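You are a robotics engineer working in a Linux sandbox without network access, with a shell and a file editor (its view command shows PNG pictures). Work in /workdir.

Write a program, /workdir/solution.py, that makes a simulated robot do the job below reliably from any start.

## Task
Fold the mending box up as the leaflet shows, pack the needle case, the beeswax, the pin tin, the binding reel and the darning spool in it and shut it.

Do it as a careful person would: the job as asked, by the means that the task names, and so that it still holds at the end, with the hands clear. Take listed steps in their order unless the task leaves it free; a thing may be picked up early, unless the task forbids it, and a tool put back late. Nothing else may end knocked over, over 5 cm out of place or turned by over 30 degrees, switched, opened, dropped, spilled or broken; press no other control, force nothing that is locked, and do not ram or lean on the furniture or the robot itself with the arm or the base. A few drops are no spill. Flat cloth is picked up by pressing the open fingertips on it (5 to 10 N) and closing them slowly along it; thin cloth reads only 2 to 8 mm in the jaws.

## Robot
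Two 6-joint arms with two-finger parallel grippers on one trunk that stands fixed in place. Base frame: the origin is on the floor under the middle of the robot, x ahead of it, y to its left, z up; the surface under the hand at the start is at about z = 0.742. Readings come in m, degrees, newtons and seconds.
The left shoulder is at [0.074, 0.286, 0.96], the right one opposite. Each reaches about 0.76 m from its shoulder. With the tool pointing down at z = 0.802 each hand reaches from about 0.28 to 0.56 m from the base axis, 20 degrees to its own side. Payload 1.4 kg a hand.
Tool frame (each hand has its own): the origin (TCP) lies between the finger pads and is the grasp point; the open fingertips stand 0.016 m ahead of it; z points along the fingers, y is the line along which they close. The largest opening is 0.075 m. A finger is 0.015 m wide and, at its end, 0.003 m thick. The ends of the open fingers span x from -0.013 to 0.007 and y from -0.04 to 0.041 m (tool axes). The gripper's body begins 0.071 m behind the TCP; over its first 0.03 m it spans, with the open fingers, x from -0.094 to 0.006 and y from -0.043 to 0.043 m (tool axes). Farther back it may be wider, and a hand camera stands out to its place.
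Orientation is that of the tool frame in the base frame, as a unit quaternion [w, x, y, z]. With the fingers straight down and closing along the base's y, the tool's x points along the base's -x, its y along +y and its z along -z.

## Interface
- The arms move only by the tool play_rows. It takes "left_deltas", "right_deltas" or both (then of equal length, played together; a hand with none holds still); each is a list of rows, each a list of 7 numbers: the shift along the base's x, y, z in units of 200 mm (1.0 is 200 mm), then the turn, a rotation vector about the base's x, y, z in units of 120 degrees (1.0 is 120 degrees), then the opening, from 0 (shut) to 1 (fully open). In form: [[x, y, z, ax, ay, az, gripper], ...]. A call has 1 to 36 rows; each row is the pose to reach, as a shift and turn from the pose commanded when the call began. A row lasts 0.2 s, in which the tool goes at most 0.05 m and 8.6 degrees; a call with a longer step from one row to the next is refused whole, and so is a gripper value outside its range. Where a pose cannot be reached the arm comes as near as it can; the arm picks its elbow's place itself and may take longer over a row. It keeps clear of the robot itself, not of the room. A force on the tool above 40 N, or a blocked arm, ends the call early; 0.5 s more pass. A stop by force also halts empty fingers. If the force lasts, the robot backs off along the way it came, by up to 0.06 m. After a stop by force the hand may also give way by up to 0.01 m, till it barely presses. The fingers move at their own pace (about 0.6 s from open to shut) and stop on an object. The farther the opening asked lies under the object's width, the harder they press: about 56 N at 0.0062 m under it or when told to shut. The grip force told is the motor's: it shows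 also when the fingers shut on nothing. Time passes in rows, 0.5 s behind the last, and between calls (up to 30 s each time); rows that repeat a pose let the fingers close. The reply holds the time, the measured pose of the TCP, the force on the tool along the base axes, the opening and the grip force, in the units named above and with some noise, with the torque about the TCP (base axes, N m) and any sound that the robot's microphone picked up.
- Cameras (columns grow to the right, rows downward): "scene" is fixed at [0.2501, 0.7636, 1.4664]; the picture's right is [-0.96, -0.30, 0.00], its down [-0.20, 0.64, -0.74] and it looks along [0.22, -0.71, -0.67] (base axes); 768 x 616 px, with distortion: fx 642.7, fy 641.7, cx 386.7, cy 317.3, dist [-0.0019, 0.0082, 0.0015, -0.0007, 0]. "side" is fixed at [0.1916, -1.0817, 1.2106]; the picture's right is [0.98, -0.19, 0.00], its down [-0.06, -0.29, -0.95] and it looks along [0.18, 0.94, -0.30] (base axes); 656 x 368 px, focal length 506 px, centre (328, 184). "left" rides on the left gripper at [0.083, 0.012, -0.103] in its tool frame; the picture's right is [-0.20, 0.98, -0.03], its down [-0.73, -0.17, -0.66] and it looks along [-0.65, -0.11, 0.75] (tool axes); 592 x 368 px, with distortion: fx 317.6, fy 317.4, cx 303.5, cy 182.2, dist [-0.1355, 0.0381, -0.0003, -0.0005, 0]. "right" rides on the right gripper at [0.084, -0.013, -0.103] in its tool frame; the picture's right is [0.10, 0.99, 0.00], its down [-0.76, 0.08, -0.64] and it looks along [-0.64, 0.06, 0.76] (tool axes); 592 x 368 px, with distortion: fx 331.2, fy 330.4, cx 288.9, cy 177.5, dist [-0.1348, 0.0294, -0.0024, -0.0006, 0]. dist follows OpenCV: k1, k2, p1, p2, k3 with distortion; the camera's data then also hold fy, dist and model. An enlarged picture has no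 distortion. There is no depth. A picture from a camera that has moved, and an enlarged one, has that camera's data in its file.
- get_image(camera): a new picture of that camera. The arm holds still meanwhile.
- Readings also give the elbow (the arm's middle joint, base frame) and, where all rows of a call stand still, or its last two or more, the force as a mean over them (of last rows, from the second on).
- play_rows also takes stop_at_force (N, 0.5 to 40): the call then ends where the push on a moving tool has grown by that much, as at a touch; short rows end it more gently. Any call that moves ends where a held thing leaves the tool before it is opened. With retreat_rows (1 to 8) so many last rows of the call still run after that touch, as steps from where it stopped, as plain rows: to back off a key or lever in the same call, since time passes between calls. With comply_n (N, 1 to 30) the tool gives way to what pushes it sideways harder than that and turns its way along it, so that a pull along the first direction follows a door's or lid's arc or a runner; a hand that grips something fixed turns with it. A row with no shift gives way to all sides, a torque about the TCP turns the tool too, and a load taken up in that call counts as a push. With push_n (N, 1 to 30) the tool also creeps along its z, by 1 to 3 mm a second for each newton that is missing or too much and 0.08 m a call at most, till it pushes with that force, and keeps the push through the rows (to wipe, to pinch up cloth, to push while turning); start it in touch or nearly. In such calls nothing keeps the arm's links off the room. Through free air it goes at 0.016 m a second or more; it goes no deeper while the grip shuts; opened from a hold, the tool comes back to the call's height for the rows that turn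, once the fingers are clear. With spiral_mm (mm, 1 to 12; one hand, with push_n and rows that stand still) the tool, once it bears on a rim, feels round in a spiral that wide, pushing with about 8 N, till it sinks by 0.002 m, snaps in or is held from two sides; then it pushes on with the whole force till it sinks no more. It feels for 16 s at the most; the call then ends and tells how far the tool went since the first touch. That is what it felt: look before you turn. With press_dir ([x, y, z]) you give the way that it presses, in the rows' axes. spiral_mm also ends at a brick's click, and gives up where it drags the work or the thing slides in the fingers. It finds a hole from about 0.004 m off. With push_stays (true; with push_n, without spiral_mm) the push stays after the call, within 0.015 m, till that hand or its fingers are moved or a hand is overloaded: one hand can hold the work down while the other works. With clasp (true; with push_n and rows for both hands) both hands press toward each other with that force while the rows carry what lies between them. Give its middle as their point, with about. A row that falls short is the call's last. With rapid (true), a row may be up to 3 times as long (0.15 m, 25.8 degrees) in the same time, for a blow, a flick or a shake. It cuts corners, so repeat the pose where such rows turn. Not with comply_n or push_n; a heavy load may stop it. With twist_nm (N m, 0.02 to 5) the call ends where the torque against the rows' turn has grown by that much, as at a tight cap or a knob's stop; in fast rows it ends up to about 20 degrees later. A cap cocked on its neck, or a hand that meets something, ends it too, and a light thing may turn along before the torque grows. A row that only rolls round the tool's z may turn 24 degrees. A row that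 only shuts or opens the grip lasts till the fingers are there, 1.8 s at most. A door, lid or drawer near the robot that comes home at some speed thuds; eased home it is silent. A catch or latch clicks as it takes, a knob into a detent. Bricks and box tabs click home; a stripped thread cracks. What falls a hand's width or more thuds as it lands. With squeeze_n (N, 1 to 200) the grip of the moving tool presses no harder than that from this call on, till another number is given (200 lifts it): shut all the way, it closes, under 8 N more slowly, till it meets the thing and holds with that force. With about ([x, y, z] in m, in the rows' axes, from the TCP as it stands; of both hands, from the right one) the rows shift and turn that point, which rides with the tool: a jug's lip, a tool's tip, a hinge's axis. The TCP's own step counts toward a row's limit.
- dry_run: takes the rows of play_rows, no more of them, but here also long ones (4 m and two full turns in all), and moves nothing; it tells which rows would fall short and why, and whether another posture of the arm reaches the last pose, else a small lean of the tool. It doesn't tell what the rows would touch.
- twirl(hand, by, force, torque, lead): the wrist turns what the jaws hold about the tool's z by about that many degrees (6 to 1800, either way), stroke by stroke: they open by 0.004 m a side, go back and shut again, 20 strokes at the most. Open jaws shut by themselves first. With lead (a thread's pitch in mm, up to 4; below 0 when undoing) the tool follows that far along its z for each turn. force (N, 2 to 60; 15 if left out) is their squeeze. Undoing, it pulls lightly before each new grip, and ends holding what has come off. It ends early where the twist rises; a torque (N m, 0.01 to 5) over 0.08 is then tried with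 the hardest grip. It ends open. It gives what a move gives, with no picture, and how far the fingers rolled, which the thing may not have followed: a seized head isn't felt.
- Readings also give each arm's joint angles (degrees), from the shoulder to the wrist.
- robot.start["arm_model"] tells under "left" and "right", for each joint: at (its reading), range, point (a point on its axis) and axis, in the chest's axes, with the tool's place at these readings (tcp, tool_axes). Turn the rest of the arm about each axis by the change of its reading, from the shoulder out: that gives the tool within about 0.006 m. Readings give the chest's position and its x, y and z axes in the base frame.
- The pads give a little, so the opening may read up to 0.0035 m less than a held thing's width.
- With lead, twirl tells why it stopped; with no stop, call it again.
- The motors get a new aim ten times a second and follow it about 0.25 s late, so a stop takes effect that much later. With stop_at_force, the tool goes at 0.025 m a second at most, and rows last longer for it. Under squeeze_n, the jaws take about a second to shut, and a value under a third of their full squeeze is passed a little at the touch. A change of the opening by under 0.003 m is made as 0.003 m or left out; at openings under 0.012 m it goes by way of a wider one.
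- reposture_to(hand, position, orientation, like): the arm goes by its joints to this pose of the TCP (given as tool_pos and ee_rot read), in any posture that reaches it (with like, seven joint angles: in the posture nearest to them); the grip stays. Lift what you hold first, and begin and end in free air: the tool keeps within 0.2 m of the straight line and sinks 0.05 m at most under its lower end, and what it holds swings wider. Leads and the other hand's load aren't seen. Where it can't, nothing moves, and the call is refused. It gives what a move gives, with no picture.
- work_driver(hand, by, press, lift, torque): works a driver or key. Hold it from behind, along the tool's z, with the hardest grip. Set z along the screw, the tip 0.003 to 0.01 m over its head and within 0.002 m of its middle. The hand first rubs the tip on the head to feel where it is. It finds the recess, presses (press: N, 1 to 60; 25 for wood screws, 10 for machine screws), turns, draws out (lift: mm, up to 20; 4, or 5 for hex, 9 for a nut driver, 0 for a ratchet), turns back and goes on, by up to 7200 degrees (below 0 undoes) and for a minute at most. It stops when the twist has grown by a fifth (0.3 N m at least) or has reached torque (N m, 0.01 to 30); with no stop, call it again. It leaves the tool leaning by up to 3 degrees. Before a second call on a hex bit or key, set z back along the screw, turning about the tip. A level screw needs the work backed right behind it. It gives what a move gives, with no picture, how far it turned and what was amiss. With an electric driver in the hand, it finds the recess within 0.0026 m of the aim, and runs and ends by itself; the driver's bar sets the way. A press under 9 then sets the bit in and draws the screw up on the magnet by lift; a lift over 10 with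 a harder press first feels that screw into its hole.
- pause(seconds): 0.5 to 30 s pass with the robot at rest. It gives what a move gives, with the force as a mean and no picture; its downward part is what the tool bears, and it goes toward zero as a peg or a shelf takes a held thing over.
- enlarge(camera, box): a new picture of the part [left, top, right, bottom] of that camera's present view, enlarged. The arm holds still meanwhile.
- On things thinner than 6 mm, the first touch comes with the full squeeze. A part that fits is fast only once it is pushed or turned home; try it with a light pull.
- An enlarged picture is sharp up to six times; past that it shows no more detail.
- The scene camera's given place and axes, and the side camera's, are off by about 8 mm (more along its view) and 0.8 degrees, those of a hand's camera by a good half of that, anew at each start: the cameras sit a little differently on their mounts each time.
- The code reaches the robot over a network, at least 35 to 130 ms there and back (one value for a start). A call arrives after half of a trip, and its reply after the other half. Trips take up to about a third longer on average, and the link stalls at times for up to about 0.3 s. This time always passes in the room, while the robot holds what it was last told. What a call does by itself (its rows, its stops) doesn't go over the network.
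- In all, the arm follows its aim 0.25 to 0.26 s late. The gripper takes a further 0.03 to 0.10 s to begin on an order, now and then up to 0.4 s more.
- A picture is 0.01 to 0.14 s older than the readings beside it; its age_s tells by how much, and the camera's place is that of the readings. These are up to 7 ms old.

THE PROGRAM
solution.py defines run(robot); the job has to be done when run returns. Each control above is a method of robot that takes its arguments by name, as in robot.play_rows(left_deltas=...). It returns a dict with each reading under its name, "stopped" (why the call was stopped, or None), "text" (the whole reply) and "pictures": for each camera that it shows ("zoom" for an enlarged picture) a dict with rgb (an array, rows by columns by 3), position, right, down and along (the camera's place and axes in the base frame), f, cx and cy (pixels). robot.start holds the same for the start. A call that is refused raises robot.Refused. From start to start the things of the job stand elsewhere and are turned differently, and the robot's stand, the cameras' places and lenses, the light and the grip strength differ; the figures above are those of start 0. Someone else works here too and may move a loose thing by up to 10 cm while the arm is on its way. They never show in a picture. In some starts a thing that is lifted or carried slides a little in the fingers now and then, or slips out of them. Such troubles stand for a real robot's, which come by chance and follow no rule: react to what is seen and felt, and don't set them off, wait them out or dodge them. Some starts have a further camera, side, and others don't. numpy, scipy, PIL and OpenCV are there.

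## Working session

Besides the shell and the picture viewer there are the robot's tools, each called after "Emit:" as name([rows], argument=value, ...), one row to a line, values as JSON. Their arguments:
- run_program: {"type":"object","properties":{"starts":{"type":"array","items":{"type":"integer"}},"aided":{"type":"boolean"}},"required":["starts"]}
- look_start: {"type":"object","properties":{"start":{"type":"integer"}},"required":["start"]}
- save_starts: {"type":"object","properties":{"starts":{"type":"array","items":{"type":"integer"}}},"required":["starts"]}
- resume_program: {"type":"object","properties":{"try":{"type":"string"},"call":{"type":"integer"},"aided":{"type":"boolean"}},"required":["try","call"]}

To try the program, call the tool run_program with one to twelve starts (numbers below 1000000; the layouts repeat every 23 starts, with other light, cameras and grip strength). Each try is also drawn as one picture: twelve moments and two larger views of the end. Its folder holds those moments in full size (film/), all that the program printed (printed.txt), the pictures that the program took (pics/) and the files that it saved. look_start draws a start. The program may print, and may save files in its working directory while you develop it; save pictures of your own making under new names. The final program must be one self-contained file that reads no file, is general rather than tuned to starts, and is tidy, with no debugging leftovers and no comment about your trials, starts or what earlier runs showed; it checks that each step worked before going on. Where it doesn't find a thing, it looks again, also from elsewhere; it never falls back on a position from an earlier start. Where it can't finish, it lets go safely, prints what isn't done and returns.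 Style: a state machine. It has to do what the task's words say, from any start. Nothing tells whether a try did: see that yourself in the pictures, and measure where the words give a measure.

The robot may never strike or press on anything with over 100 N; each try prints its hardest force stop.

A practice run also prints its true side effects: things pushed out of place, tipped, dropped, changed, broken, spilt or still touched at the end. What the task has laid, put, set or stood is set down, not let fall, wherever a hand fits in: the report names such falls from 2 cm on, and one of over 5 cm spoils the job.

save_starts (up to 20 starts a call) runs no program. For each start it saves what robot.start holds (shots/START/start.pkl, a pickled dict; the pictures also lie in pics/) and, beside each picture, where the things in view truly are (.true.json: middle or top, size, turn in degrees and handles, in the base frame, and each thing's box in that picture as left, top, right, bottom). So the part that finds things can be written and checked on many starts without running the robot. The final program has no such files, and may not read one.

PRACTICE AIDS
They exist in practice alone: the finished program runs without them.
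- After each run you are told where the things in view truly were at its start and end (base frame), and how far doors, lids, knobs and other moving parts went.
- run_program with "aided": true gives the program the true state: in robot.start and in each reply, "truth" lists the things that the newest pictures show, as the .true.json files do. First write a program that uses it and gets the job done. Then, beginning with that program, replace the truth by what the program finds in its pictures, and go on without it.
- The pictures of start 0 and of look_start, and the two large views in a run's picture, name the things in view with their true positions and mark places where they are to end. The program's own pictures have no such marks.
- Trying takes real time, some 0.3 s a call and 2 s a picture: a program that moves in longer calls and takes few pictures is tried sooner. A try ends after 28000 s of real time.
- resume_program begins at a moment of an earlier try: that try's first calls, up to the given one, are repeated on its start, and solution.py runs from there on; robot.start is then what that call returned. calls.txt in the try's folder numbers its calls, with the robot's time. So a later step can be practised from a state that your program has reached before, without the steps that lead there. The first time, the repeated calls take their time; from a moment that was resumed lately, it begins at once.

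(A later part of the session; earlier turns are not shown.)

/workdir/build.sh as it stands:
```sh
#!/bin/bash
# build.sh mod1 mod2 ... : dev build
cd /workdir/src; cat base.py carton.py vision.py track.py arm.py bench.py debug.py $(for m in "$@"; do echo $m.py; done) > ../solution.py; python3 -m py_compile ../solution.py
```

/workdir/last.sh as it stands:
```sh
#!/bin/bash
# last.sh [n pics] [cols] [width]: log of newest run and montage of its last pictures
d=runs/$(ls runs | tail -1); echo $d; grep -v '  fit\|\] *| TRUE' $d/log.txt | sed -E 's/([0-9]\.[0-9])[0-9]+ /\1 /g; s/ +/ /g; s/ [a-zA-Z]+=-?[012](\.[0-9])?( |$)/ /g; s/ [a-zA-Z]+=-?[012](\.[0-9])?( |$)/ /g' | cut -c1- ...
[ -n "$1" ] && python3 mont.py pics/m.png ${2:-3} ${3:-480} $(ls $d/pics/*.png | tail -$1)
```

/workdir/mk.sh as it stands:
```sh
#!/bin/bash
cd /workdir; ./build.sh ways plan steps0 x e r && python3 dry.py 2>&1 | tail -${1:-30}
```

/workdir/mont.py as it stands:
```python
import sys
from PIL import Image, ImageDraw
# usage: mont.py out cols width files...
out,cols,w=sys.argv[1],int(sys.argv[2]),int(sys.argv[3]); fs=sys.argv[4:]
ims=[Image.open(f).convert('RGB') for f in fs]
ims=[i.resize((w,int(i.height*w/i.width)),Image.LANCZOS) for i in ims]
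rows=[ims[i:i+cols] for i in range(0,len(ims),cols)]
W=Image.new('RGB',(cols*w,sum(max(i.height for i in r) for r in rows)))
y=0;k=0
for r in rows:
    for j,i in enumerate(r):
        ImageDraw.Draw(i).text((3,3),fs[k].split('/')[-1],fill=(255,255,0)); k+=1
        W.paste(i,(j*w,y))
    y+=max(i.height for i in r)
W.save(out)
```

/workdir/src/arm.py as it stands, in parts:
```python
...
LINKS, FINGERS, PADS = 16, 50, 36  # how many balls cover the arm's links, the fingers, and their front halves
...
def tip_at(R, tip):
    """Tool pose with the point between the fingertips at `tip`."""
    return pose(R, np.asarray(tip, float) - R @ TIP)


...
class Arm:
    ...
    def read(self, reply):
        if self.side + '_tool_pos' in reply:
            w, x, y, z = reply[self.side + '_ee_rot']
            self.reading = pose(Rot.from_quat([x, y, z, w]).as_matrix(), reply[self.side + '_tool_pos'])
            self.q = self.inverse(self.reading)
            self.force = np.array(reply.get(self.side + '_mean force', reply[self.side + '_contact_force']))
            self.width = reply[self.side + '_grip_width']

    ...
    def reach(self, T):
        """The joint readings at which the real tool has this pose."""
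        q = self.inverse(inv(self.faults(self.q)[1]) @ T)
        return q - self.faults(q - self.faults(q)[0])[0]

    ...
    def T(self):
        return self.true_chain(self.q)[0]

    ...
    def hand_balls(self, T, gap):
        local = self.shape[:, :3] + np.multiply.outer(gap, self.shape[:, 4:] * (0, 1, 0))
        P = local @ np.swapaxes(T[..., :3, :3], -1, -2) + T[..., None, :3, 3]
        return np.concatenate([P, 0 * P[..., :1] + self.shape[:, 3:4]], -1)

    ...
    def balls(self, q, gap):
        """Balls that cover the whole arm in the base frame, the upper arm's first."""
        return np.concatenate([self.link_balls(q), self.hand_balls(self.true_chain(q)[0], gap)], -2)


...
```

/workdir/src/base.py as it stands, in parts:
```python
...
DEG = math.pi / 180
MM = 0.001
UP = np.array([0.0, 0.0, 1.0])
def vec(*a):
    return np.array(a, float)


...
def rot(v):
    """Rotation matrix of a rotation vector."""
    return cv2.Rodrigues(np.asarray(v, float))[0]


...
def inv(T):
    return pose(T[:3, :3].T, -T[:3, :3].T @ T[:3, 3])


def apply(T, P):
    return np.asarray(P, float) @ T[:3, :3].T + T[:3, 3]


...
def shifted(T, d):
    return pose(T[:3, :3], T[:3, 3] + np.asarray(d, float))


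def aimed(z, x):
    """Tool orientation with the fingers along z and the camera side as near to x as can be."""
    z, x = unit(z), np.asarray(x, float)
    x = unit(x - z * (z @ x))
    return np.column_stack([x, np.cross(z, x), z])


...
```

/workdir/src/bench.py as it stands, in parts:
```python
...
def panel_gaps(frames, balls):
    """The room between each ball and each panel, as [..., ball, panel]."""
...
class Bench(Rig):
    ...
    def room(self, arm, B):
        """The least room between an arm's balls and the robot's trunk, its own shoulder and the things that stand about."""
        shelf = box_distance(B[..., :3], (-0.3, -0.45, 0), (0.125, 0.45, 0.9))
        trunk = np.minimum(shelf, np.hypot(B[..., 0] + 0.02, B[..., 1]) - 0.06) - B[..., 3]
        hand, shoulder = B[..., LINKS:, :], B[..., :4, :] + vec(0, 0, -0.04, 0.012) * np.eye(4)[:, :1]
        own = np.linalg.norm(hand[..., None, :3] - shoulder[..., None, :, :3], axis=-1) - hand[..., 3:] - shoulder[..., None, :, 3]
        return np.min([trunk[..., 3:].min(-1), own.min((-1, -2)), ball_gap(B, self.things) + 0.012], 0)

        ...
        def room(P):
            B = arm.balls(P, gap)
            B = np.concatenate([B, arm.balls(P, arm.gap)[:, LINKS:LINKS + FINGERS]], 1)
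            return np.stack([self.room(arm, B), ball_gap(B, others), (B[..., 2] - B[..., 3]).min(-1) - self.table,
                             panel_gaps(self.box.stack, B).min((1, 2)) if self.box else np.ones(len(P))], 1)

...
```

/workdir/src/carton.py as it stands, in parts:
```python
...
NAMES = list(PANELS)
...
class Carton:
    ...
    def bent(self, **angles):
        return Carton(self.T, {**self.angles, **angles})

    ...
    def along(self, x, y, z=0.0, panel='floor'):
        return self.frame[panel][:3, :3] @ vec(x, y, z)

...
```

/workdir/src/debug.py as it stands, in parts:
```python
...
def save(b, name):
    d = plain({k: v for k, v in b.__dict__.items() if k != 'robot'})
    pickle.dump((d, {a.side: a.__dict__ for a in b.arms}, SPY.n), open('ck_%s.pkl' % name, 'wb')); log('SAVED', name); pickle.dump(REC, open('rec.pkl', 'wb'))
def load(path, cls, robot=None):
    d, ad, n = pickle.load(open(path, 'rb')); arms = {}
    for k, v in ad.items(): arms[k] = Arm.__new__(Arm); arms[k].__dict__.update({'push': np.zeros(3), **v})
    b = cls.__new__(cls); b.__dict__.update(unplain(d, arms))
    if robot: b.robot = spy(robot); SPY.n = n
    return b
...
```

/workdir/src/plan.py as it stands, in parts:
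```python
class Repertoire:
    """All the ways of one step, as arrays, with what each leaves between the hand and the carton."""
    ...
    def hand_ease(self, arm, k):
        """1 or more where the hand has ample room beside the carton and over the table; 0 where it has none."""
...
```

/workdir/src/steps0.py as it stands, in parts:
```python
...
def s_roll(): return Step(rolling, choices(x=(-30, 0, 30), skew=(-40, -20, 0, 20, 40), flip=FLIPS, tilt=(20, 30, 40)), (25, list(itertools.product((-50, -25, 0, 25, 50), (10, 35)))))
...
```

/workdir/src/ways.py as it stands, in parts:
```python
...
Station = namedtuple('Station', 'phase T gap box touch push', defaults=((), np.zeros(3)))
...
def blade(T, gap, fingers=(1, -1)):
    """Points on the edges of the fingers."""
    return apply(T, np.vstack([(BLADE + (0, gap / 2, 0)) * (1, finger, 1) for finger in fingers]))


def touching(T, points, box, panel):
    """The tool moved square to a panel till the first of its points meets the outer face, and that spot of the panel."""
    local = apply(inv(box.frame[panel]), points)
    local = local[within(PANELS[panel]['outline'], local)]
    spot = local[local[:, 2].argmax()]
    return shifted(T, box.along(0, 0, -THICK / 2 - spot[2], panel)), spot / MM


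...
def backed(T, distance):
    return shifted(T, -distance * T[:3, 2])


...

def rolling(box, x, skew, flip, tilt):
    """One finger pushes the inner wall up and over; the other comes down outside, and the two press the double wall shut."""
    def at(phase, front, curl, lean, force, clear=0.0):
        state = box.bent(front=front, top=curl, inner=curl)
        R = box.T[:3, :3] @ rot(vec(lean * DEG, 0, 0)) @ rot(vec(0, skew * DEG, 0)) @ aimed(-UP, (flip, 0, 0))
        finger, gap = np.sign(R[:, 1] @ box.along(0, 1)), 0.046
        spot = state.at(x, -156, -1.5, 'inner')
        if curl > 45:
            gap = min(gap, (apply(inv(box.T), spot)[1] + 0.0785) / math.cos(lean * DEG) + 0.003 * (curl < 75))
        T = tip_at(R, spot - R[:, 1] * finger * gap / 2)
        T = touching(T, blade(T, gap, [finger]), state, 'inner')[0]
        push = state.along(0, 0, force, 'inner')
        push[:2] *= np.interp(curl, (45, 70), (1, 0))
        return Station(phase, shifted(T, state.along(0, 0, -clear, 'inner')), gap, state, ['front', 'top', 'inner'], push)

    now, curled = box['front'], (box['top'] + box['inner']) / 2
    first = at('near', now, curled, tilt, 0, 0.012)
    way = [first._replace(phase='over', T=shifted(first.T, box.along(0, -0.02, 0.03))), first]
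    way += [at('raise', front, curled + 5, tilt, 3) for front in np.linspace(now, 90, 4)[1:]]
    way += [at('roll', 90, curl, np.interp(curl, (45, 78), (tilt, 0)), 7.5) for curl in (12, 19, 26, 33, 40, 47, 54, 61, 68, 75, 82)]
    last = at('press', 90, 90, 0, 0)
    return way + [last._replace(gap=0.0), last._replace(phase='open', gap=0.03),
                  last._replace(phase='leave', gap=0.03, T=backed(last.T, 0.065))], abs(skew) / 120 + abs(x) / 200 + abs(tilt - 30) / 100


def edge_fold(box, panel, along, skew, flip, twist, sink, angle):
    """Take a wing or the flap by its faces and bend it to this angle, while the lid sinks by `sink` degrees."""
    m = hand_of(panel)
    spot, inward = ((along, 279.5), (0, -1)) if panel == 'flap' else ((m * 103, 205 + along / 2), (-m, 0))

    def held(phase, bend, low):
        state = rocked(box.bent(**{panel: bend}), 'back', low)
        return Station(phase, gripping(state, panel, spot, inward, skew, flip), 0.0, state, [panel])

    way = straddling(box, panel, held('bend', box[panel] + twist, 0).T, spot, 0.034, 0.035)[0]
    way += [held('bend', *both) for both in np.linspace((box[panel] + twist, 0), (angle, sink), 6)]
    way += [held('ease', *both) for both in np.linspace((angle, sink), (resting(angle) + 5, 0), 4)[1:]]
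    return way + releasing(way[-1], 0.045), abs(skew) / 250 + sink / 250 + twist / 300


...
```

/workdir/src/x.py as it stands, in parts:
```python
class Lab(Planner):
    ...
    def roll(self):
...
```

```bash
cd /workdir && cat src/x.py src/e.py src/r.py src/debug.py; cat dry.py mock.py dev.py; cat why.py; cat feas.py
```

```text
class Lab(Planner):
    def look(self, tag=''):
        if isinstance(self.robot.r, globals().get('Mock', ())): return
        shot = self.scene_shot(self.box.carry(CUT_OF, CUT_AT))
        tell(tag)
        def tp(t): t = t['mending box']; return pose(rot(UP * t['yaw'] * DEG), t['centre'])
        T = self.box0.T @ inv(tp(self.truth0)) @ tp(SPY.truth) if 'mending box' in SPY.truth else self.box.T.copy()
        T[2, 3] = self.box0.T[2, 3]
        box = Carton(T, {**self.box.angles, **true_angles()})
        self.box, _, found = fit(box, [shot], place=(0, 0, 0.02, 0.003, 0.003, 0), radii=(5, 3, 2))
        log('  fit', share(found), local(self, T[:3, 3]))

    def glance(self, arm, tag):
        if isinstance(self.robot.r, globals().get('Mock', ())): return
        self.robot.get_image(camera=arm.side); t = true_angles()
        log(' ', tag, 'err', (arm.tip - apply(arm.aim, TIP)) @ self.box.T[:3, :3] / MM, 'push', arm.push @ self.box.T[:3, :3], 'w', arm.width / MM,
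            ' '.join('%s=%g' % kv for kv in sorted(t.items()) if abs(kv[1] - self.box[kv[0]]) > 3), SPY.truth.get('mending box', {}).get('tilt'))

    def unpin(self, arm):
        if arm.push.any():
            self.move(arm); self.move(arm, shifted(arm.aim, 0.04 * UP))

    def begin(self, step):
        stock = Repertoire(self.box, step.script, step.options); plan = self.plan(stock, step.hold)
        if (plan is None or plan.merit < 0) and step.script is not carrying:
            C = [(x, y, w, pose(rot(UP * w * DEG), (x, y, self.box.T[2, 3]))) for x in (.36, .40, .44) for y in (.15, .2, .25) for w in range(-110, 21, 10)]
            for x, y, w, T in sorted(C, key=lambda c: np.dot(apart(c[3], self.box.T), (1, .15))):
                if all((p := self.plan(stock, step.hold, T @ pose(rot(UP * d * DEG)) @ inv(self.box.T), 0.2)) and p.merit > 0.2 for d in (0, 6, -6)):
                    log('relocate', x, y, w); self.carry(['front'] * (self.box['inner'] > 80) or [p for p in ('sideL', 'sideR') if self.box[p] > 25], x, y, w, (0, 20, 35))
                    plan = self.plan(Repertoire(self.box, step.script, step.options), step.hold); break
        if plan is None: raise Stuck('no plan for ' + step.script.__name__)
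        arm, other = plan.arm, self.other(plan.arm)
        log('==', step.script.__name__, arm.side, {k: v for k, v in plan.option.items() if k != 'route'}, plan.merit, None if plan.pin is None else local(self, apply(plan.pin, TIP)))
        for a in self.arms: self.unpin(a); a.bias = np.zeros(3)
        way = step.script(self.box, **plan.option)[0]
        if step.hold:
            self.park(arm)
            self.travel(other, other.reach(shifted(plan.pin, 0.04 * UP)), 0.0)
            self.move(other, shifted(plan.pin, 0.004 * UP), speed=0.05); self.move(other, push=-step.hold[0] * UP)
        else:
            self.park(other)
        self.travel(arm, arm.reach(way[0].T), way[0].gap)
        self.look()
        return arm, step.script(self.box, **plan.option)[0]

    def go(self, arm, way, *phases, speed=0.06):
        self.follow({arm: [(s.T, s.gap, s.push) for s in way if s.phase in phases]}, speed)

    def simple(self, step, hold=0):
        arm, way = self.begin(step)
        for phase in dict.fromkeys(s.phase for s in way[1:]):
            self.go(arm, way, phase, speed=0.03 if phase in ('meet', 'grip') else 0.06)
            if phase == 'near': self.settle(arm)
            if phase in ('meet', 'grip', 'bend', 'lift'): self.glance(arm, phase)
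            if phase == 'bend' and hold: self.robot.pause(seconds=hold)
        self.box = way[-1].box
        self.look('done')
        return arm

    def carry(self, panels, x, y, yaw, twists=(0,)):
        T = pose(rot(UP * yaw * DEG), (x, y, self.box.T[2, 3]))
        self.simple(s_carry(panels, [blend(self.box.T, T, t) for t in (.25, .5, .75, 1)], twists))

    def roll(self):
        arm, way = self.begin(s_roll())
        self.go(arm, way, 'near'); self.settle(arm); extra = 0
        for s in way[2:]:
            n = s.box.along(0, 0, 1, 'inner'); size = np.linalg.norm(s.push)
            push = s.push * (1 + extra / 7.5) if s.phase == 'roll' else s.push
            self.follow({arm: [(shifted(s.T, 0.4 * MM * push), s.gap, push)]}, 0.04)
            if s.phase == 'roll' and s.box['top'] < 60: extra = np.clip(extra + 200 * (apply(arm.aim, TIP) - arm.tip) @ n, -4, 5)
            self.glance(arm, '%s %d %d' % (s.phase, s.box['front'], s.box['top']))
        self.box = way[-1].box
        self.look('done')

CK = '024_start18/ck_cal'
def job(b):
    for e in ('rearL', 'earR'):
        b.simple(s_lift(e))
        b.simple(s_side(e, 75))
        b.simple(s_side(e, 132), 15)
        save(b, e)
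    for e in ('earL', 'earR', 'rearL', 'rearR'): b.simple(s_ear(e))
    save(b, 'ears')
    b.simple(s_rock('front', 65)); save(b, 'front')
    b.roll(); save(b, 'roll')

def run(robot):
    b = load('/workdir/runs/%s.pkl' % CK, Lab, robot)
    try: job(b)
    except Exception:
        import traceback; log(traceback.format_exc()[-600:])

import pickle, time as _time
np.set_printoptions(linewidth=200, suppress=True, precision=2)
class Spy:
    """dev wrapper: counts calls, keeps truth"""
    def __init__(s, robot):
        s.r = robot; s.start = robot.start; s.Refused = robot.Refused; s.n = 0; s.truth = {}; s.last = None; s.clock = 0
    def __getattr__(s, name):
        def f(**kw):
            s.n += 1
            r = getattr(s.r, name)(**kw); s.last = r; s.clock = r.get('clock', s.clock)
            if 'truth' in r: s.truth = {t['name'].replace('mending box ', ''): t for t in r['truth']}
            odd = [l for l in r['text'].splitlines() if not l.startswith(('left_', 'right_', 'clock', 'chest', 'taken')) and 'joints allow' not in l and 'times; it' not in l]
            if odd: log('  REPLY', odd)
            return r
        return f
SPY = None; REC = []
def log(*a):
    with open('log.txt', 'a') as f: print('[%d %.0fs]' % (SPY.n, SPY.clock) if SPY else '', *[round(float(x), 2) if isinstance(x, (float, np.floating)) else x for x in a], file=f)
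def spy(robot):
    global SPY
    SPY = Spy(robot); return SPY
TRUE = {'left side': 'sideL', 'right side': 'sideR', 'left front ear': 'earL', 'right front ear': 'earR', 'left back ear': 'rearL', 'right back ear': 'rearR', 'front wall': 'front', 'wall top': 'top', 'inner wall': 'inner', 'back wall': 'back', 'lid': 'lid', 'left lid wing': 'wingL', 'right lid wing': 'wingR', 'lid flap': 'flap'}
def true_angles(): return {TRUE[k]: t['now'] for k, t in SPY.truth.items() if k in TRUE}
def tell(*a):
    b = SPY.truth.get('mending box', {})
    log(*a, '| TRUE', b.get('centre'), b.get('yaw'), b.get('tilt'), ' '.join('%s=%g' % kv for kv in sorted(true_angles().items()) if kv[1]))
def plain(o):
    if isinstance(o, dict): return {k: plain(v) for k, v in o.items()}
    if isinstance(o, (list, tuple)): return type(o)(plain(v) for v in o)
    if isinstance(o, Arm): return {'__arm': o.side}
    if type(o).__name__ in ('Carton', 'View', 'Shot', 'Item', 'Ground'): return {'__c': type(o).__name__, 'd': plain({k: v for k, v in o.__dict__.items() if k not in ('colour', 'pale', 'dark')})}
    return o
def unplain(o, arms):
    if isinstance(o, dict):
        if '__arm' in o: return arms[o['__arm']]
        if '__c' in o:
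            c = globals()[o['__c']]; x = c.__new__(c); x.__dict__.update(unplain(o['d'], arms)); return x
        return {k: unplain(v, arms) for k, v in o.items()}
    if isinstance(o, (list, tuple)): return type(o)(unplain(v, arms) for v in o)
    return o
def save(b, name):
    d = plain({k: v for k, v in b.__dict__.items() if k != 'robot'})
    pickle.dump((d, {a.side: a.__dict__ for a in b.arms}, SPY.n), open('ck_%s.pkl' % name, 'wb')); log('SAVED', name); pickle.dump(REC, open('rec.pkl', 'wb'))
def load(path, cls, robot=None):
    d, ad, n = pickle.load(open(path, 'rb')); arms = {}
    for k, v in ad.items(): arms[k] = Arm.__new__(Arm); arms[k].__dict__.update({'push': np.zeros(3), **v})
    b = cls.__new__(cls); b.__dict__.update(unplain(d, arms))
    if robot: b.robot = spy(robot); SPY.n = n
    return b
def peek(b, P, half=0.07, cams=('scene',)):
    for cam in cams:
        v = b.scene if cam == 'scene' else b.sideview
        u = v.project(P); h = half * v.f[0] / np.linalg.norm(P - v.T[:3, 3]); w = h * v.w / v.h
        try: b.robot.enlarge(camera=cam, box=[int(max(0, u[0] - w)), int(max(0, u[1] - h)), int(min(v.w, u[0] + w)), int(min(v.h, u[1] + h))])
        except Exception as e: log('peek', e)
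def local(b, P): return apply(inv(b.box.T), P) / MM
def state(b, arm, tag=''):
    log(tag, arm.side, 'aim', local(b, apply(arm.aim, TIP)), 'tip', local(b, arm.tip), 'F', arm.force @ b.box.T[:3, :3], 'w', arm.width / MM)
import os; os.environ['M']='ways plan steps0 x e r'
from dev import *
import dev
exec(open('mock.py').read(),dev.__dict__)
os.chdir('/tmp'); os.system('rm -f log.txt')
n=int(CK.split('start')[1].split('/')[0]); m=dev.Mock(pickle.load(open('/workdir/shots/%d/start.pkl'%(n%23),'rb')))
b=load('/workdir/runs/%s.pkl'%CK,Lab,m); m.adopt(b); print('resume at',dev.SPY.n); t=time.time()
try: job(b)
finally: os.system('cut -c1-200 log.txt|grep -v SAVED'); print(time.time()-t)
# kinematic mock robot; exec'd after dev
class Mock:
    Refused = Exception
    def __init__(s, start):
        s.start = start; s.state = {k: v for k, v in start.items() if k != 'pictures'}; s.state.update(stopped=None, text=''); s.rows = 0; s.bench = None
        s.cmd = {}
        for side in ('left', 'right'):
            w, x, y, z = start[side + '_ee_rot']; s.cmd[side] = pose(Rot.from_quat([x, y, z, w]).as_matrix(), start[side + '_tool_pos'])
    def adopt(s, b):
        s.bench = b
        for a in b.arms: s.cmd[a.side] = a.command.copy(); s.show(a.side, a.reading)
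    def show(s, side, T):
        x, y, z, w = Rot.from_matrix(T[:3, :3]).as_quat(); s.state[side + '_ee_rot'] = [w, x, y, z]; s.state[side + '_tool_pos'] = T[:3, 3].tolist()
    def play_rows(s, **kw):
        for side in ('left', 'right'):
            rows = kw.get(side + '_deltas')
            if rows:
                assert 1 <= len(rows) <= 36 and np.isfinite(rows).all()
                r = np.array(rows[-1]); T = s.cmd[side]
                s.cmd[side] = T = pose(rot(r[3:6] * 120 * DEG) @ T[:3, :3], T[:3, 3] + r[:3] * 0.2)
                if s.bench: a = getattr(s.bench, side); T = a.chain(a.goal)[0]
                s.show(side, T); s.state[side + '_grip_width'] = max(r[6] * OPEN, 0.0021); n = len(rows)
        s.state['clock'] += 0.2 * n + 0.6
        return dict(s.state)
    def pause(s, seconds): s.state['clock'] += seconds; return dict(s.state)
    def get_image(s, camera): return dict(s.state, pictures=s.start['pictures'])
    def enlarge(s, camera, box): return dict(s.state, pictures={'zoom': s.start['pictures'][camera]})
import pickle,sys,glob,time,os
MODS=['base','carton','vision','track','arm','bench','debug']+[m for m in os.environ.get('M','').split() if m]
for m in MODS: exec(compile(open(f'/workdir/src/{m}.py').read(),f'/workdir/src/{m}.py','exec'))
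np.set_printoptions(linewidth=200,suppress=True,precision=3)
src=open('feas.py').read(); exec(src[:src.index('yaws=')])
def why(b,stock,M,top=2):
    out=[]
    for arm in b.arms:
        Q=arm.reach(M@stock.T)
        for k in range(len(Q)):
            sp=np.minimum(Q[k]-arm.low,arm.high-Q[k]).min(0)/(10*DEG)
            if sp.min()<-3: continue
            B=arm.balls(Q[k],stock.gap[k]); links=B[:,:LINKS]
            low=min(panel_gaps(M@np.array([s.box.stack for s in stock.ways[k]]),links).min(),(links[...,2]-links[...,3]).min()-b.table)
            c=dict({'q%d'%j:sp[j] for j in range(6)},hand=stock.hand_ease(arm,k),room=(b.room(arm,B).min()-.01)/.02,low=low/.02)
            out.append((min(c.values()),arm.side[0],list(stock.options[k].values())[1:],{n:round(float(v),1) for n,v in c.items() if v<.5}))
    return [o[1:] for o in sorted(out,key=lambda o:-o[0])[:top]]
if __name__=='__main__':
  for n in sys.argv[1:]:
    script,opts,hold=S[n]; stock=Repertoire(Carton(pose(p=(0,0,.7435)),angles(n)),script,opts)
    print(n,'hand',[(tuple(o.values())[1:],round(float(stock.hand_ease(b.left,k)),1)) for k,o in enumerate(stock.options)][:24])
    for yaw in (-120,-90,-60,-30,0): print(yaw,why(b,stock,pose(rot(UP*yaw*DEG),(.4,.2,0))))
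import os; os.environ['M']='ways plan steps0'
from dev import *
st=pickle.load(open('shots/0/start.pkl','rb'))
class R: start=st
b=Planner(R)
A1=dict(sideL=80,sideR=80); A2=dict(A1,earL=80,earR=80,rearL=80,rearR=80); A3=dict(A2,front=30)
A4=dict(sideL=90,sideR=90,earL=90,earR=90,rearL=82,rearR=82,front=90,top=90,inner=90); A5=dict(A4,back=52)
def fmap(tag,step,angles,places=[(.32,.3),(.42,.3),(.34,.15),(.42,.15)]):
    t=time.time(); stock=Repertoire(Carton(pose(p=(0,0,.7435)),angles),step.script,step.options); t1=time.time()-t; out=[]
    for x,y in places:
        s=''
        for yaw in range(-180,180,15):
            p=b.plan(stock,step.hold,pose(rot(UP*yaw*DEG),(x,y,0)))
            s+=('.' if yaw%90 else ':') if p is None else (p.arm.side[0].upper() if p.merit>0.3 else p.arm.side[0])
        out.append(s)
    print('%-14s'%tag,'  '.join(out),len(stock.ways),'%.1f %.1f'%(t1,time.time()-t))
```

```bash
cd /workdir && ls runs | tail -5; ls runs/026_start18 runs/026_start18/pics | tail -30; N=40 ./last.sh 4 2 700; tail -5 runs/026_start18/calls.txt
```

```text
023_start15
023_start18
024_start18
025_start18
026_start18
247_zoom.json
247_zoom.png
254_left.json
254_left.png
257_zoom.json
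257_zoom.png
263_zoom.json
263_zoom.png
266_left.json
266_left.png
269_left.json
269_left.png
273_zoom.json
273_zoom.png
280_zoom.json
280_zoom.png
283_left.json
283_left.png
286_zoom.json
286_zoom.png
292_zoom.json
292_zoom.png
299_left.json
299_left.png
301_left.json
301_left.png
303_left.json
303_left.png
307_zoom.json
307_zoom.png
runs/026_start18
[168 282s] SAVED earR
[168 282s] == ear_fold right {'ear': 'earL', 'follow': 0, 'tilt': 40, 'bearing': 0, 'roll': 270} 0.0 [60. 0. 1.2]
[181 306s] bend err [-11.3 8.7 3.39] push [-1.9 1.4 -0.52] w 0.0 earL=156 sideL=70.9 0
[184 309s] done | TRUE [0.359, 0.206, 0.742] -9.0 0 earL=80 earR=13.9 sideL=70.9 sideR=77.5 
[184 309s] == ear_fold right {'ear': 'earR', 'follow': 0, 'tilt': 40, 'bearing': 0, 'roll': 135} 0.5 [-60. 0. 1.2]
[197 333s] bend err [13.5 2.2 5.41] push [ 2. 1.4 -0.44] w 0.0 earR=157 sideR=68 0
[200 336s] done | TRUE [0.359, 0.206, 0.742] -9.0 0 earL=80 earR=80.4 rearL=17.9 sideL=70.9 sideR=68.1 
[200 336s] == ear_fold left {'ear': 'rearL', 'follow': 0, 'tilt': 40, 'bearing': 225, 'roll': 270} 0.6 [60. 0. 2.64]
[215 364s] bend err [-11.1 -6.8 -1.5 ] push [-1.9 -1.4 -0.67] w 0.0 rearL=161.6 0
[218 368s] done | TRUE [0.359, 0.206, 0.742] -9.0 0 earR=80.4 rearL=83 sideL=67.8 sideR=68.1 
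[218 368s] relocate 0.3 0.2 20
[218 368s] == carrying left {'panel': 'sideL', 'along': -40, 'twist': 20, 'skew': 0, 'flip': 1} 0.8 None
[226 390s] meet err [-1.4 1.6 -1.41] push [0. 0. 0.] w 33.1 0
[228 396s] grip err [ 5.4 -0.2 0.32] push [0. 0. 0.] w 2.7 sideL=85.7 0
[232 402s] done | TRUE [0.377, 0.197, 0.742] 20.0 0 earL=79.9 earR=80.3 rearL=82.9 sideL=78 sideR=68.1 
[232 402s] == ear_fold left {'ear': 'rearR', 'follow': 0, 'tilt': 20, 'bearing': 120, 'roll': 270} 0.6 [-60. 0. 3.22]
[241 422s] bend err [13.0 -5.2 1.54] push [ 1.9 -1.4 -0.76] w 0.0 rearR=163.3 0
[244 426s] done | TRUE [0.377, 0.197, 0.742] 20.0 0 earL=79.9 rearL=82.9 rearR=83.8 sideL=77.9 sideR=70.4 
[244 426s] SAVED ears
[244 426s] == rocking left {'crease': 'front', 'side': 'sideL', 'skew': 38, 'flip': 1, 'angle': 65} 0.9 None
[256 449s] meet err [ 0.7 -0.2 1.86] push [0. 0. 0.] w 27.0 0
[258 450s] grip err [ 1.0 -1.6 2.9 ] push [0. 0. 0.] w 1.9 0
[260 453s] bend err [ 1.7 -8.0 5.37] push [0. 0. 0.] w 1.9 front=56.5 top=4.4 63
[264 460s] done | TRUE [0.38, 0.197, 0.742] 21.0 0 earL=79 front=25.4 rearL=82.9 rearR=83.8 sideL=77.4 
[264 460s] SAVED front
[264 460s] Traceback (most recent call last):
 File "solution.py", line 1308, in run
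 try: job(b)
 ~~~^^^
 File "solution.py", line 1304, in job
 b.roll(); save(b, 'roll')
 ~~~~~~^^
 File "solution.py", line 1283, in roll
 arm, way = self.begin(s_roll())
 ~~~~~~~~~~^^^^^^^^^^
 File "solution.py", line 1249, in begin
 if plan is None: raise Stuck('no plan for ' + step.script.__name__)
 ^^^^^^^^^^^^^^^^^^^^^^^^^^^^^^^^^^^^^^^^^^^^^^^^^^
<run_path>.Stuck: no plan for rolling

260 453.5 s get_image
261 456.6 s play_rows
262 457.6 s play_rows
263 459.5 s play_rows
264 459.6 s enlarge
```

View /workdir/pics/m.png

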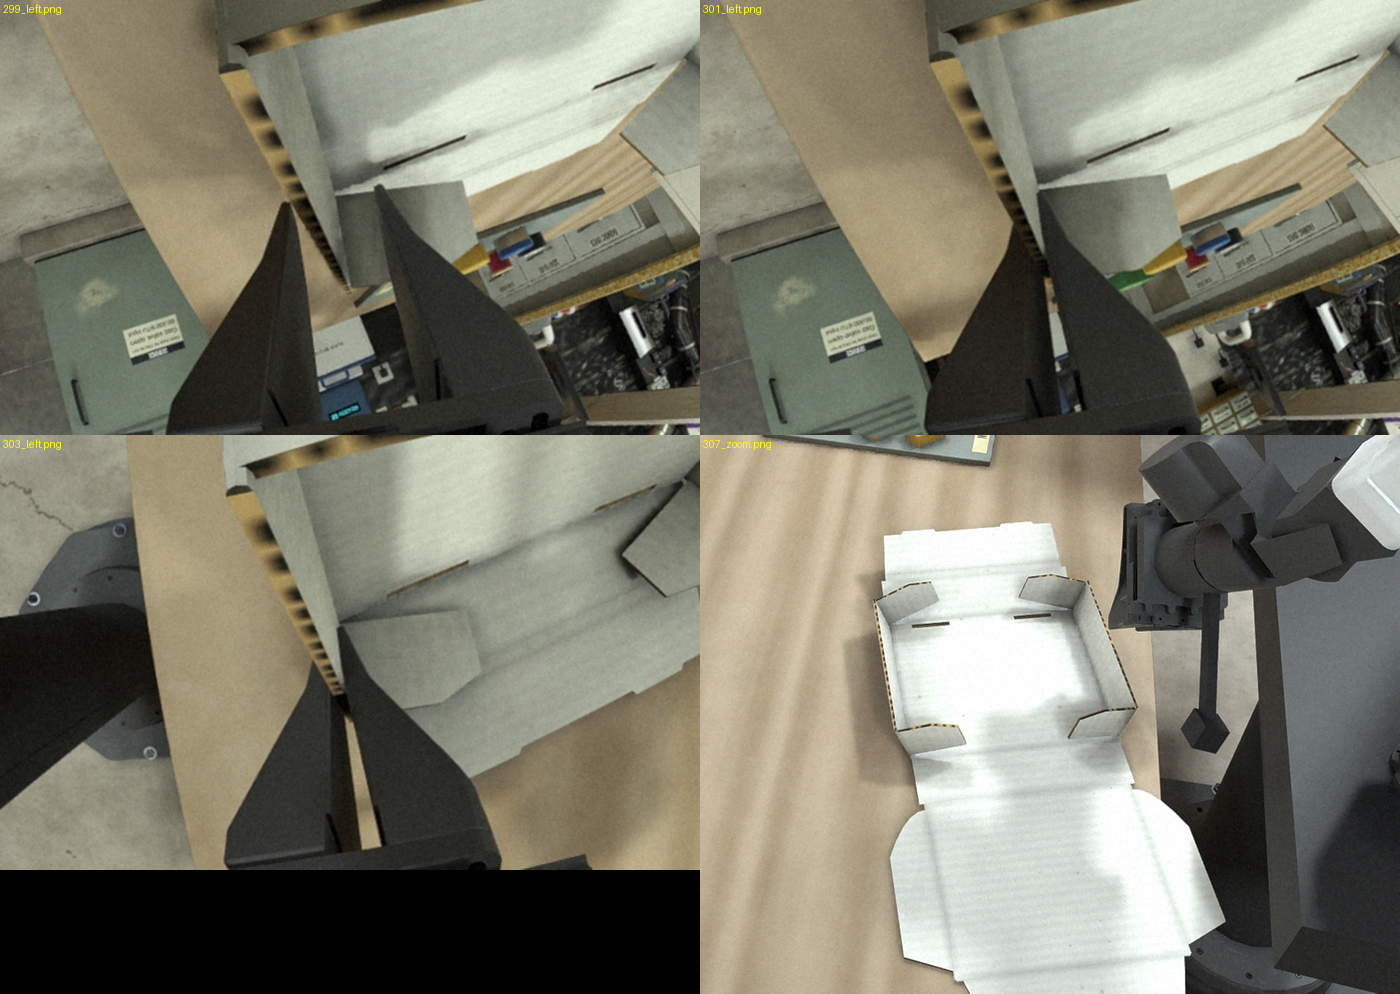

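```bash
cd /workdir && cat > why.py <<'E'
import os; os.environ.setdefault('M','ways plan steps0 x')
from dev import *
def why(b,stock,M=np.eye(4),top=3):
    out=[]
    for arm in b.arms:
        Q=arm.reach(M@stock.T)
        for k in range(len(Q)):
            sp=np.minimum(Q[k]-arm.low,arm.high-Q[k]).min(0)/(10*DEG)
            if sp.min()<-3: continue
            B=arm.balls(Q[k],stock.gap[k]); links=B[:,:LINKS]
            low=min(panel_gaps(M@np.array([s.box.stack for s in stock.ways[k]]),links).min(),(links[...,2]-links[...,3]).min()-b.table)
            c=dict({'q%d'%j:sp[j] for j in range(6)},hand=stock.hand_ease(arm,k),room=(b.room(arm,B).min()-.01)/.02,low=low/.02)
            out.append((min(c.values()),arm.side[0],[v for v in stock.options[k].values() if not isinstance(v,list)],{n:round(float(v),1) for n,v in c.items() if v<.6}))
    return [o[1:] for o in sorted(out,key=lambda o:-o[0])[:top]]
def hand(b,stock,k,arm=None):
    arm=arm or b.left
    B=arm.hand_balls(stock.T[k],stock.gap[k]); g=panel_gaps(np.array([s.box.stack for s in stock.ways[k]]),B)
    g[:, :FINGERS] += np.array([[name in s.touch for name in NAMES] for s in stock.ways[k]])[:, None]
    low=B[...,2]-B[...,3]-stock.box.T[2,3]
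    for i,s in enumerate(stock.ways[k]):
        f=lambda G:'%s %.1f'%(NAMES[G.min(0).argmin()],G.min()/MM)
        print(s.phase,'pads',f(g[i,:PADS]),'low %.1f'%(low[i,:PADS].min()/MM),'| body',f(g[i,PADS:]),'low %.1f'%(low[i,PADS:].min()/MM),'gap %.0f'%(s.gap/MM))
E
cat > t1.py <<'E'
from why import *
b=load('/workdir/runs/026_start18/ck_front.pkl',Lab)
st=s_roll(); stock=Repertoire(b.box,st.script,st.options)
print(why(b,stock,top=6))
k=[i for i,o in enumerate(stock.options) if o==dict(x=0,skew=0,flip=1,tilt=30)][0]
hand(b,stock,k)
E
python3 t1.py
```

```text
[('r', [0, -20, -1, 20], {'hand': -1.2}), ('r', [0, 0, -1, 20], {'q2': -1.3, 'q3': 0.1, 'hand': -0.5}), ('l', [0, -20, -1, 20], {'q2': -1.3, 'q3': -0.5, 'hand': -1.2}), ('l', [0, 0, 1, 20], {'q2': -1.3, 'q3': -1.4, 'q5': -1.2, 'hand': -0.5}), ('l', [0, 0, -1, 20], {'q2': -1.3, 'q3': -1.4, 'hand': -0.5}), ('l', [30, -20, -1, 20], {'q2': -1.3, 'q3': -0.3, 'hand': -1.6})]
over pads earL 99.8 low 17.2 | body inner 93.3 low 55.0 gap 46
near pads earL 79.3 low -12.8 | body inner 57.2 low 25.0 gap 46
raise pads earL 58.6 low 35.0 | body inner 69.6 low 72.8 gap 46
raise pads earL 48.9 low 50.9 | body inner 71.6 low 88.8 gap 46
raise pads earL 47.7 low 55.2 | body earL 74.6 low 93.0 gap 46
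roll pads earL 43.2 low 53.7 | body earL 68.4 low 91.6 gap 46
roll pads earL 37.5 low 50.0 | body earL 60.0 low 87.8 gap 46
roll pads earL 32.5 low 44.4 | body earL 51.3 low 82.3 gap 46
roll pads earL 27.8 low 37.7 | body earL 43.2 low 75.5 gap 46
roll pads earL 24.1 low 30.4 | body earL 36.4 low 68.3 gap 46
roll pads earL 21.2 low 24.9 | body earL 31.0 low 64.0 gap 44
roll pads earL 19.2 low 22.9 | body earL 27.6 low 65.8 gap 42
roll pads earL 17.3 low 21.3 | body earL 24.3 low 67.4 gap 38
roll pads earL 14.5 low 19.9 | body earL 21.3 low 68.5 gap 33
roll pads earL 11.5 low 18.9 | body earL 17.9 low 69.3 gap 24
roll pads earL 9.5 low 16.2 | body earL 15.2 low 67.2 gap 18
press pads earL 7.3 low 13.8 | body earL 12.2 low 64.8 gap 0
open pads earL 11.6 low 13.8 | body earL 16.5 low 64.8 gap 30
leave pads earL 47.6 low 78.7 | body earL 78.4 low 129.8 gap 30
```

```bash
cd /workdir && python3 - <<'E'
s=open('src/ways.py').read()
a=s.index("def rolling("); b=s.index("def edge_fold(")
s=s[:a]+'''def rolling(box, x, skew, flip, tilt):
    """One finger pushes the inner wall up and over; the other comes down outside, and the two press the double wall shut."""
    def at(phase, front, curl, lean, force, clear=0.0):
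        state = box.bent(front=front, top=curl, inner=curl)
        R = box.T[:3, :3] @ rot(vec(lean * DEG, 0, 0)) @ rot(vec(0, skew * DEG, 0)) @ aimed(-UP, (flip, 0, 0))
        finger, gap = np.sign(R[:, 1] @ box.along(0, 1)), np.interp(front, (30, 70), (0.012, 0.046))
        slope = max(front + 2 * curl, 98 - lean) * DEG
        spot = state.at(x, -168.4, -1.5, 'inner') + 0.0125 * box.along(0, math.cos(slope), -math.sin(slope))
        if curl > 45:
            gap = min(gap, (apply(inv(box.T), spot)[1] + 0.0785) / math.cos(lean * DEG) + 0.003 * (curl < 75))
        T = tip_at(R, spot - R[:, 1] * finger * (gap / 2 + 0.003))
        if front + 2 * curl > 98 - lean:
            T = touching(T, blade(T, gap, [finger]), state, 'inner')[0]
        push = state.along(0, 0, force, 'inner')
        push[:2] *= np.interp(curl, (45, 70), (1, 0))
        return Station(phase, shifted(T, box.along(0, -clear)), gap, state, ['front', 'top', 'inner'], push)

    now, curled = box['front'], (box['top'] + box['inner']) / 2
    first = at('near', now, curled, tilt, 0, 0.012)
    way = [first._replace(phase='over', T=shifted(first.T, box.along(0, -0.02, 0.03))), first]
    way += [at('raise', front, curled + 5 * (front > now), tilt, 3) for front in np.linspace(now, 90, 4)]
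    way += [at('roll', 90, curl, np.interp(curl, (45, 78), (tilt, 0)), 7.5) for curl in (12, 19, 26, 33, 40, 47, 54, 61, 68, 75, 82)]
    last = at('press', 90, 90, 0, 0)
    return way + [last._replace(gap=0.0), last._replace(phase='open', gap=0.03),
                  last._replace(phase='leave', gap=0.03, T=backed(last.T, 0.065))], abs(skew) / 120 + abs(x) / 200 + abs(tilt - 30) / 100


'''+s[b:]
open('src/ways.py','w').write(s)
E
cat > src/e.py <<'E'

CK = '026_start18/ck_front'
def job(b):
    b.roll(); save(b, 'roll')
E
./mk.sh
```

```text
[264 0s] == rolling right {'x': 0, 'skew': -20, 'flip': -1, 'tilt': 30} 0.63 [-0.    35.     5.006]
resume at 264
1.0525543689727783
```

Emit:
resume_program(try="026_start18", call=264, aided=true)

```text
start 18: the program ran to its end; ended at 499 s after 44 calls; force stops 0; side effects: pb box is still touched; pb box inner is still touched; picture: runs/027_start18/film.png
truly, at the start (base frame, m): mending box middle [0.409, 0.192, 0.742], turned -49.0 degrees; needle case middle [0.517, -0.211, 0.759], turned -22.0 degrees; mending box inside top [0.41, 0.193, 0.743], turned -49.0 degrees; beeswax middle [0.515, -0.129, 0.759], turned 44.0 degrees; pin tin middle [0.575, -0.125, 0.76], turned -82.0 degrees; binding reel middle [0.665, -0.204, 0.76], turned 62.0 degrees; darning spool middle [0.608, -0.204, 0.763], turned -128.0 degrees; mending box wall top middle [0.316, 0.111, 0.742], turned to -0.0 degrees (shut 90.0, open 0.0); mending box inner wall middle [0.298, 0.095, 0.742], turned to 0.0 degrees (shut 90.0, open 0.0); mending box front wall middle [0.335, 0.127, 0.742], turned to -0.0 degrees (shut 90.0, open 0.0); mending box right front ear middle [0.408, 0.041, 0.742], turned to -0.0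 degrees (shut 90.0, open 0.0); mending box left front ear middle [0.259, 0.211, 0.742], turned to -0.0 degrees (shut 90.0, open 0.0); mending box right side middle [0.483, 0.106, 0.742], turned to 0.0 degrees (shut 90.0, open 0.0); mending box left side middle [0.335, 0.277, 0.742], turned to 0.0 degrees (shut 90.0, open 0.0); mending box back wall middle [0.483, 0.256, 0.742], turned to -0.0 degrees (shut 90.0, open 0.0); mending box right back ear middle [0.557, 0.171, 0.742], turned to 0.0 degrees (shut 90.0, open 0.0)
truly, at the end (base frame, m): mending box middle [0.38, 0.197, 0.742], turned 21.0 degrees; needle case middle [0.517, -0.211, 0.759], turned -22.0 degrees; mending box inside top [0.38, 0.199, 0.743], turned 21.0 degrees; beeswax middle [0.515, -0.129, 0.759], turned 44.0 degrees; pin tin middle [0.575, -0.125, 0.76], turned -82.0 degrees; binding reel middle [0.665, -0.204, 0.76], turned 62.0 degrees; darning spool middle [0.608, -0.204, 0.763], turned -128.0 degrees; mending box inner wall middle [0.403, 0.136, 0.808], turned to 2.9 degrees (shut 90.0, open 0.0); mending box wall top middle [0.408, 0.123, 0.788], turned to 38.4 degrees (shut 90.0, open 0.0); mending box back wall middle [0.346, 0.289, 0.742], turned to 0.0 degrees (shut 90.0, open 0.0); mending box front wall middle [0.408, 0.123, 0.764], turned to 84.4 degrees (shut 90.0, open 0.0); mending box left front ear middle [0.34, 0.103, 0.77], turned to 89.8 degrees (shut 90.0, open 0.0); mending box left back ear middle [0.284, 0.242, 0.769], turned to 82.9 degrees (shut 90.0, open 0.0); mending box right back ear middle [0.423, 0.294, 0.769], turned to 83.7 degrees (shut 90.0, open 0.0); mending box left side middle [0.289, 0.163, 0.763], turned to 74.3 degrees (shut 90.0, open 0.0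); mending box right side middle [0.471, 0.231, 0.763], turned to 74.3 degrees (shut 90.0, open 0.0)
truly, parts that move: mending box wall top turns from 90 (shut) to 0 (open) degrees: -0 at the start, -0 to 60.2 on the way, 38.4 at the end; mending box inner wall turns from 90 (shut) to 0 (open) degrees: 0 at the start, 0 to 13.6 on the way, 2.9 at the end; mending box front wall turns from 90 (shut) to 0 (open) degrees: -0 at the start, -1.2 to 101.1 on the way, 84.4 at the end; mending box right front ear turns from 90 (shut) to 0 (open) degrees: -0 at the start, -0 to 157 on the way, 138.9 at the end; mending box left front ear turns from 90 (shut) to 0 (open) degrees: -0 at the start, -0.7 to 156 on the way, 89.8 at the end; mending box right side turns from 90 (shut) to 0 (open) degrees: 0 at the start, 0 to 130.6 on the way, 74.3 at the end; mending box left side turns from 90 (shut) to 0 (open) degrees: 0 at the start, 0 to 130.7 on the way, 74.3 at the end; mending box back wall turns from 90 (shut) to 0 (open) degrees: -0 at the start, -1 to 1.3 on the way, 0 at the end
```

```bash
cd /workdir && N=40 ./last.sh 20 5 380
```

```text
runs/027_start18
[264 0s] == rolling right {'x': 0, 'skew': -20, 'flip': -1, 'tilt': 30} 0.6 [-0. 35. 5.01]
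[273 474s] raise 25 1 err [ 7.4 1.2 10.13] push [-0. 1.4 2.64] w 12.9 0
[275 476s] raise 46 6 err [ 8.8 8.8 10.62] push [-0. 2.5 1.51] w 26.2 front=55.2 inner=4.7 top=5.7 0
[277 478s] raise 68 6 err [6.1 7.7 8.56] push [-0. 2.9 0.46] w 44.1 earL=84.6 front=74.3 inner=5 top=6.1 0
[279 479s] raise 90 6 err [5.6 6.2 7.23] push [-0. 2.9 -0.66] w 44.1 earL=94.2 earR=93.1 front=91.5 inner=5.7 top=7 0
[281 481s] roll 90 12 err [ 0.4 16.1 4.23] push [-0. 6.8 -3.05] w 46.7 earL=124.4 earR=115.7 front=97.8 inner=11.5 sideL=72.9 top=13.6 0
[283 482s] roll 90 19 err [0.2 9.9 6.12] push [-0. 3.8 -3.01] w 47.1 earL=124.3 earR=117.5 front=98.3 inner=11.5 sideL=71.5 top=13.5 0
[285 483s] roll 90 26 err [0.1 7.8 7.92] push [-0. 2.5 -3.21] w 47.1 earL=126.7 earR=120.9 front=99.3 inner=13 sideL=70.2 top=16.9 0
[287 484s] roll 90 33 err [0.5 7.5 8.34] push [-0. 1.7 -3.98] w 47.1 earL=128.4 earR=123.9 front=100.4 inner=13 sideL=68.7 top=24.6 0
[289 485s] roll 90 40 err [-0.0 7.4 6.88] push [ 0. 0.9 -5.18] w 47.5 earL=126.6 earR=123.4 front=100.5 inner=13.1 sideL=67.7 top=36.4 0
[291 486s] roll 90 47 err [0.3 5.1 9.68] push [ 0. -0.4 -6.34] w 44.8 earL=126.7 earR=126.9 front=100.7 inner=13 sideL=67.6 top=42.6 0
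[293 488s] roll 90 54 err [ 0.4 5.1 13.91] push [ 0. -1.6 -7.95] w 42.2 earL=130.6 earR=130.8 front=100.8 inner=13.2 sideL=68.8 top=46.8 0
[295 489s] roll 90 61 err [-0.2 6.6 18.28] push [ 0. -2.1 -9.61] w 38.8 earL=135.5 earR=135.6 front=101.1 inner=13.5 sideL=70.9 top=51.2 0
[297 490s] roll 90 68 err [ 0.1 11.5 23.41] push [ 0. -0.6 -7.87] w 33.1 earL=138.4 earR=138.4 front=101 inner=13.6 sideL=72.4 top=53.9 0
[299 492s] roll 90 75 err [ 0.1 16.2 28.23] push [ 0. 0. -5.66] w 23.9 earL=140.1 earR=140.2 front=100.9 inner=12.3 sideL=73.2 top=56.5 0
[301 493s] roll 90 82 err [ 1.8 19.9 32.2 ] push [ 0. 0. -3.12] w 18.2 earL=140.7 earR=140.7 front=100.5 inner=12.3 sideL=73.6 top=57.6 0
[303 494s] press 90 90 err [ 4.5 29.2 36.73] push [0. 0. 0.] w 0.0 earL=137.8 earR=137.8 front=99.3 inner=11.3 sideL=73.9 top=59 0
[305 496s] open 90 90 err [ 5.6 15.6 35.36] push [0. 0. 0.] w 30.0 earL=138.9 earR=138.9 front=99.3 inner=10.8 top=60.2 0
[307 498s] leave 90 90 err [ 4.8 -4.6 -1.68] push [0. 0. 0.] w 30.0 earL=89.9 front=84.4 sideL=74.3 sideR=74.3 top=38.4 0
[308 498s] done | TRUE [0.38, 0.197, 0.742] 21.0 0 earL=89.8 front=84.4 rearL=82.9 rearR=83.7 sideL=74.3 sideR=74.3 top=38.4
[308 498s] SAVED roll
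```

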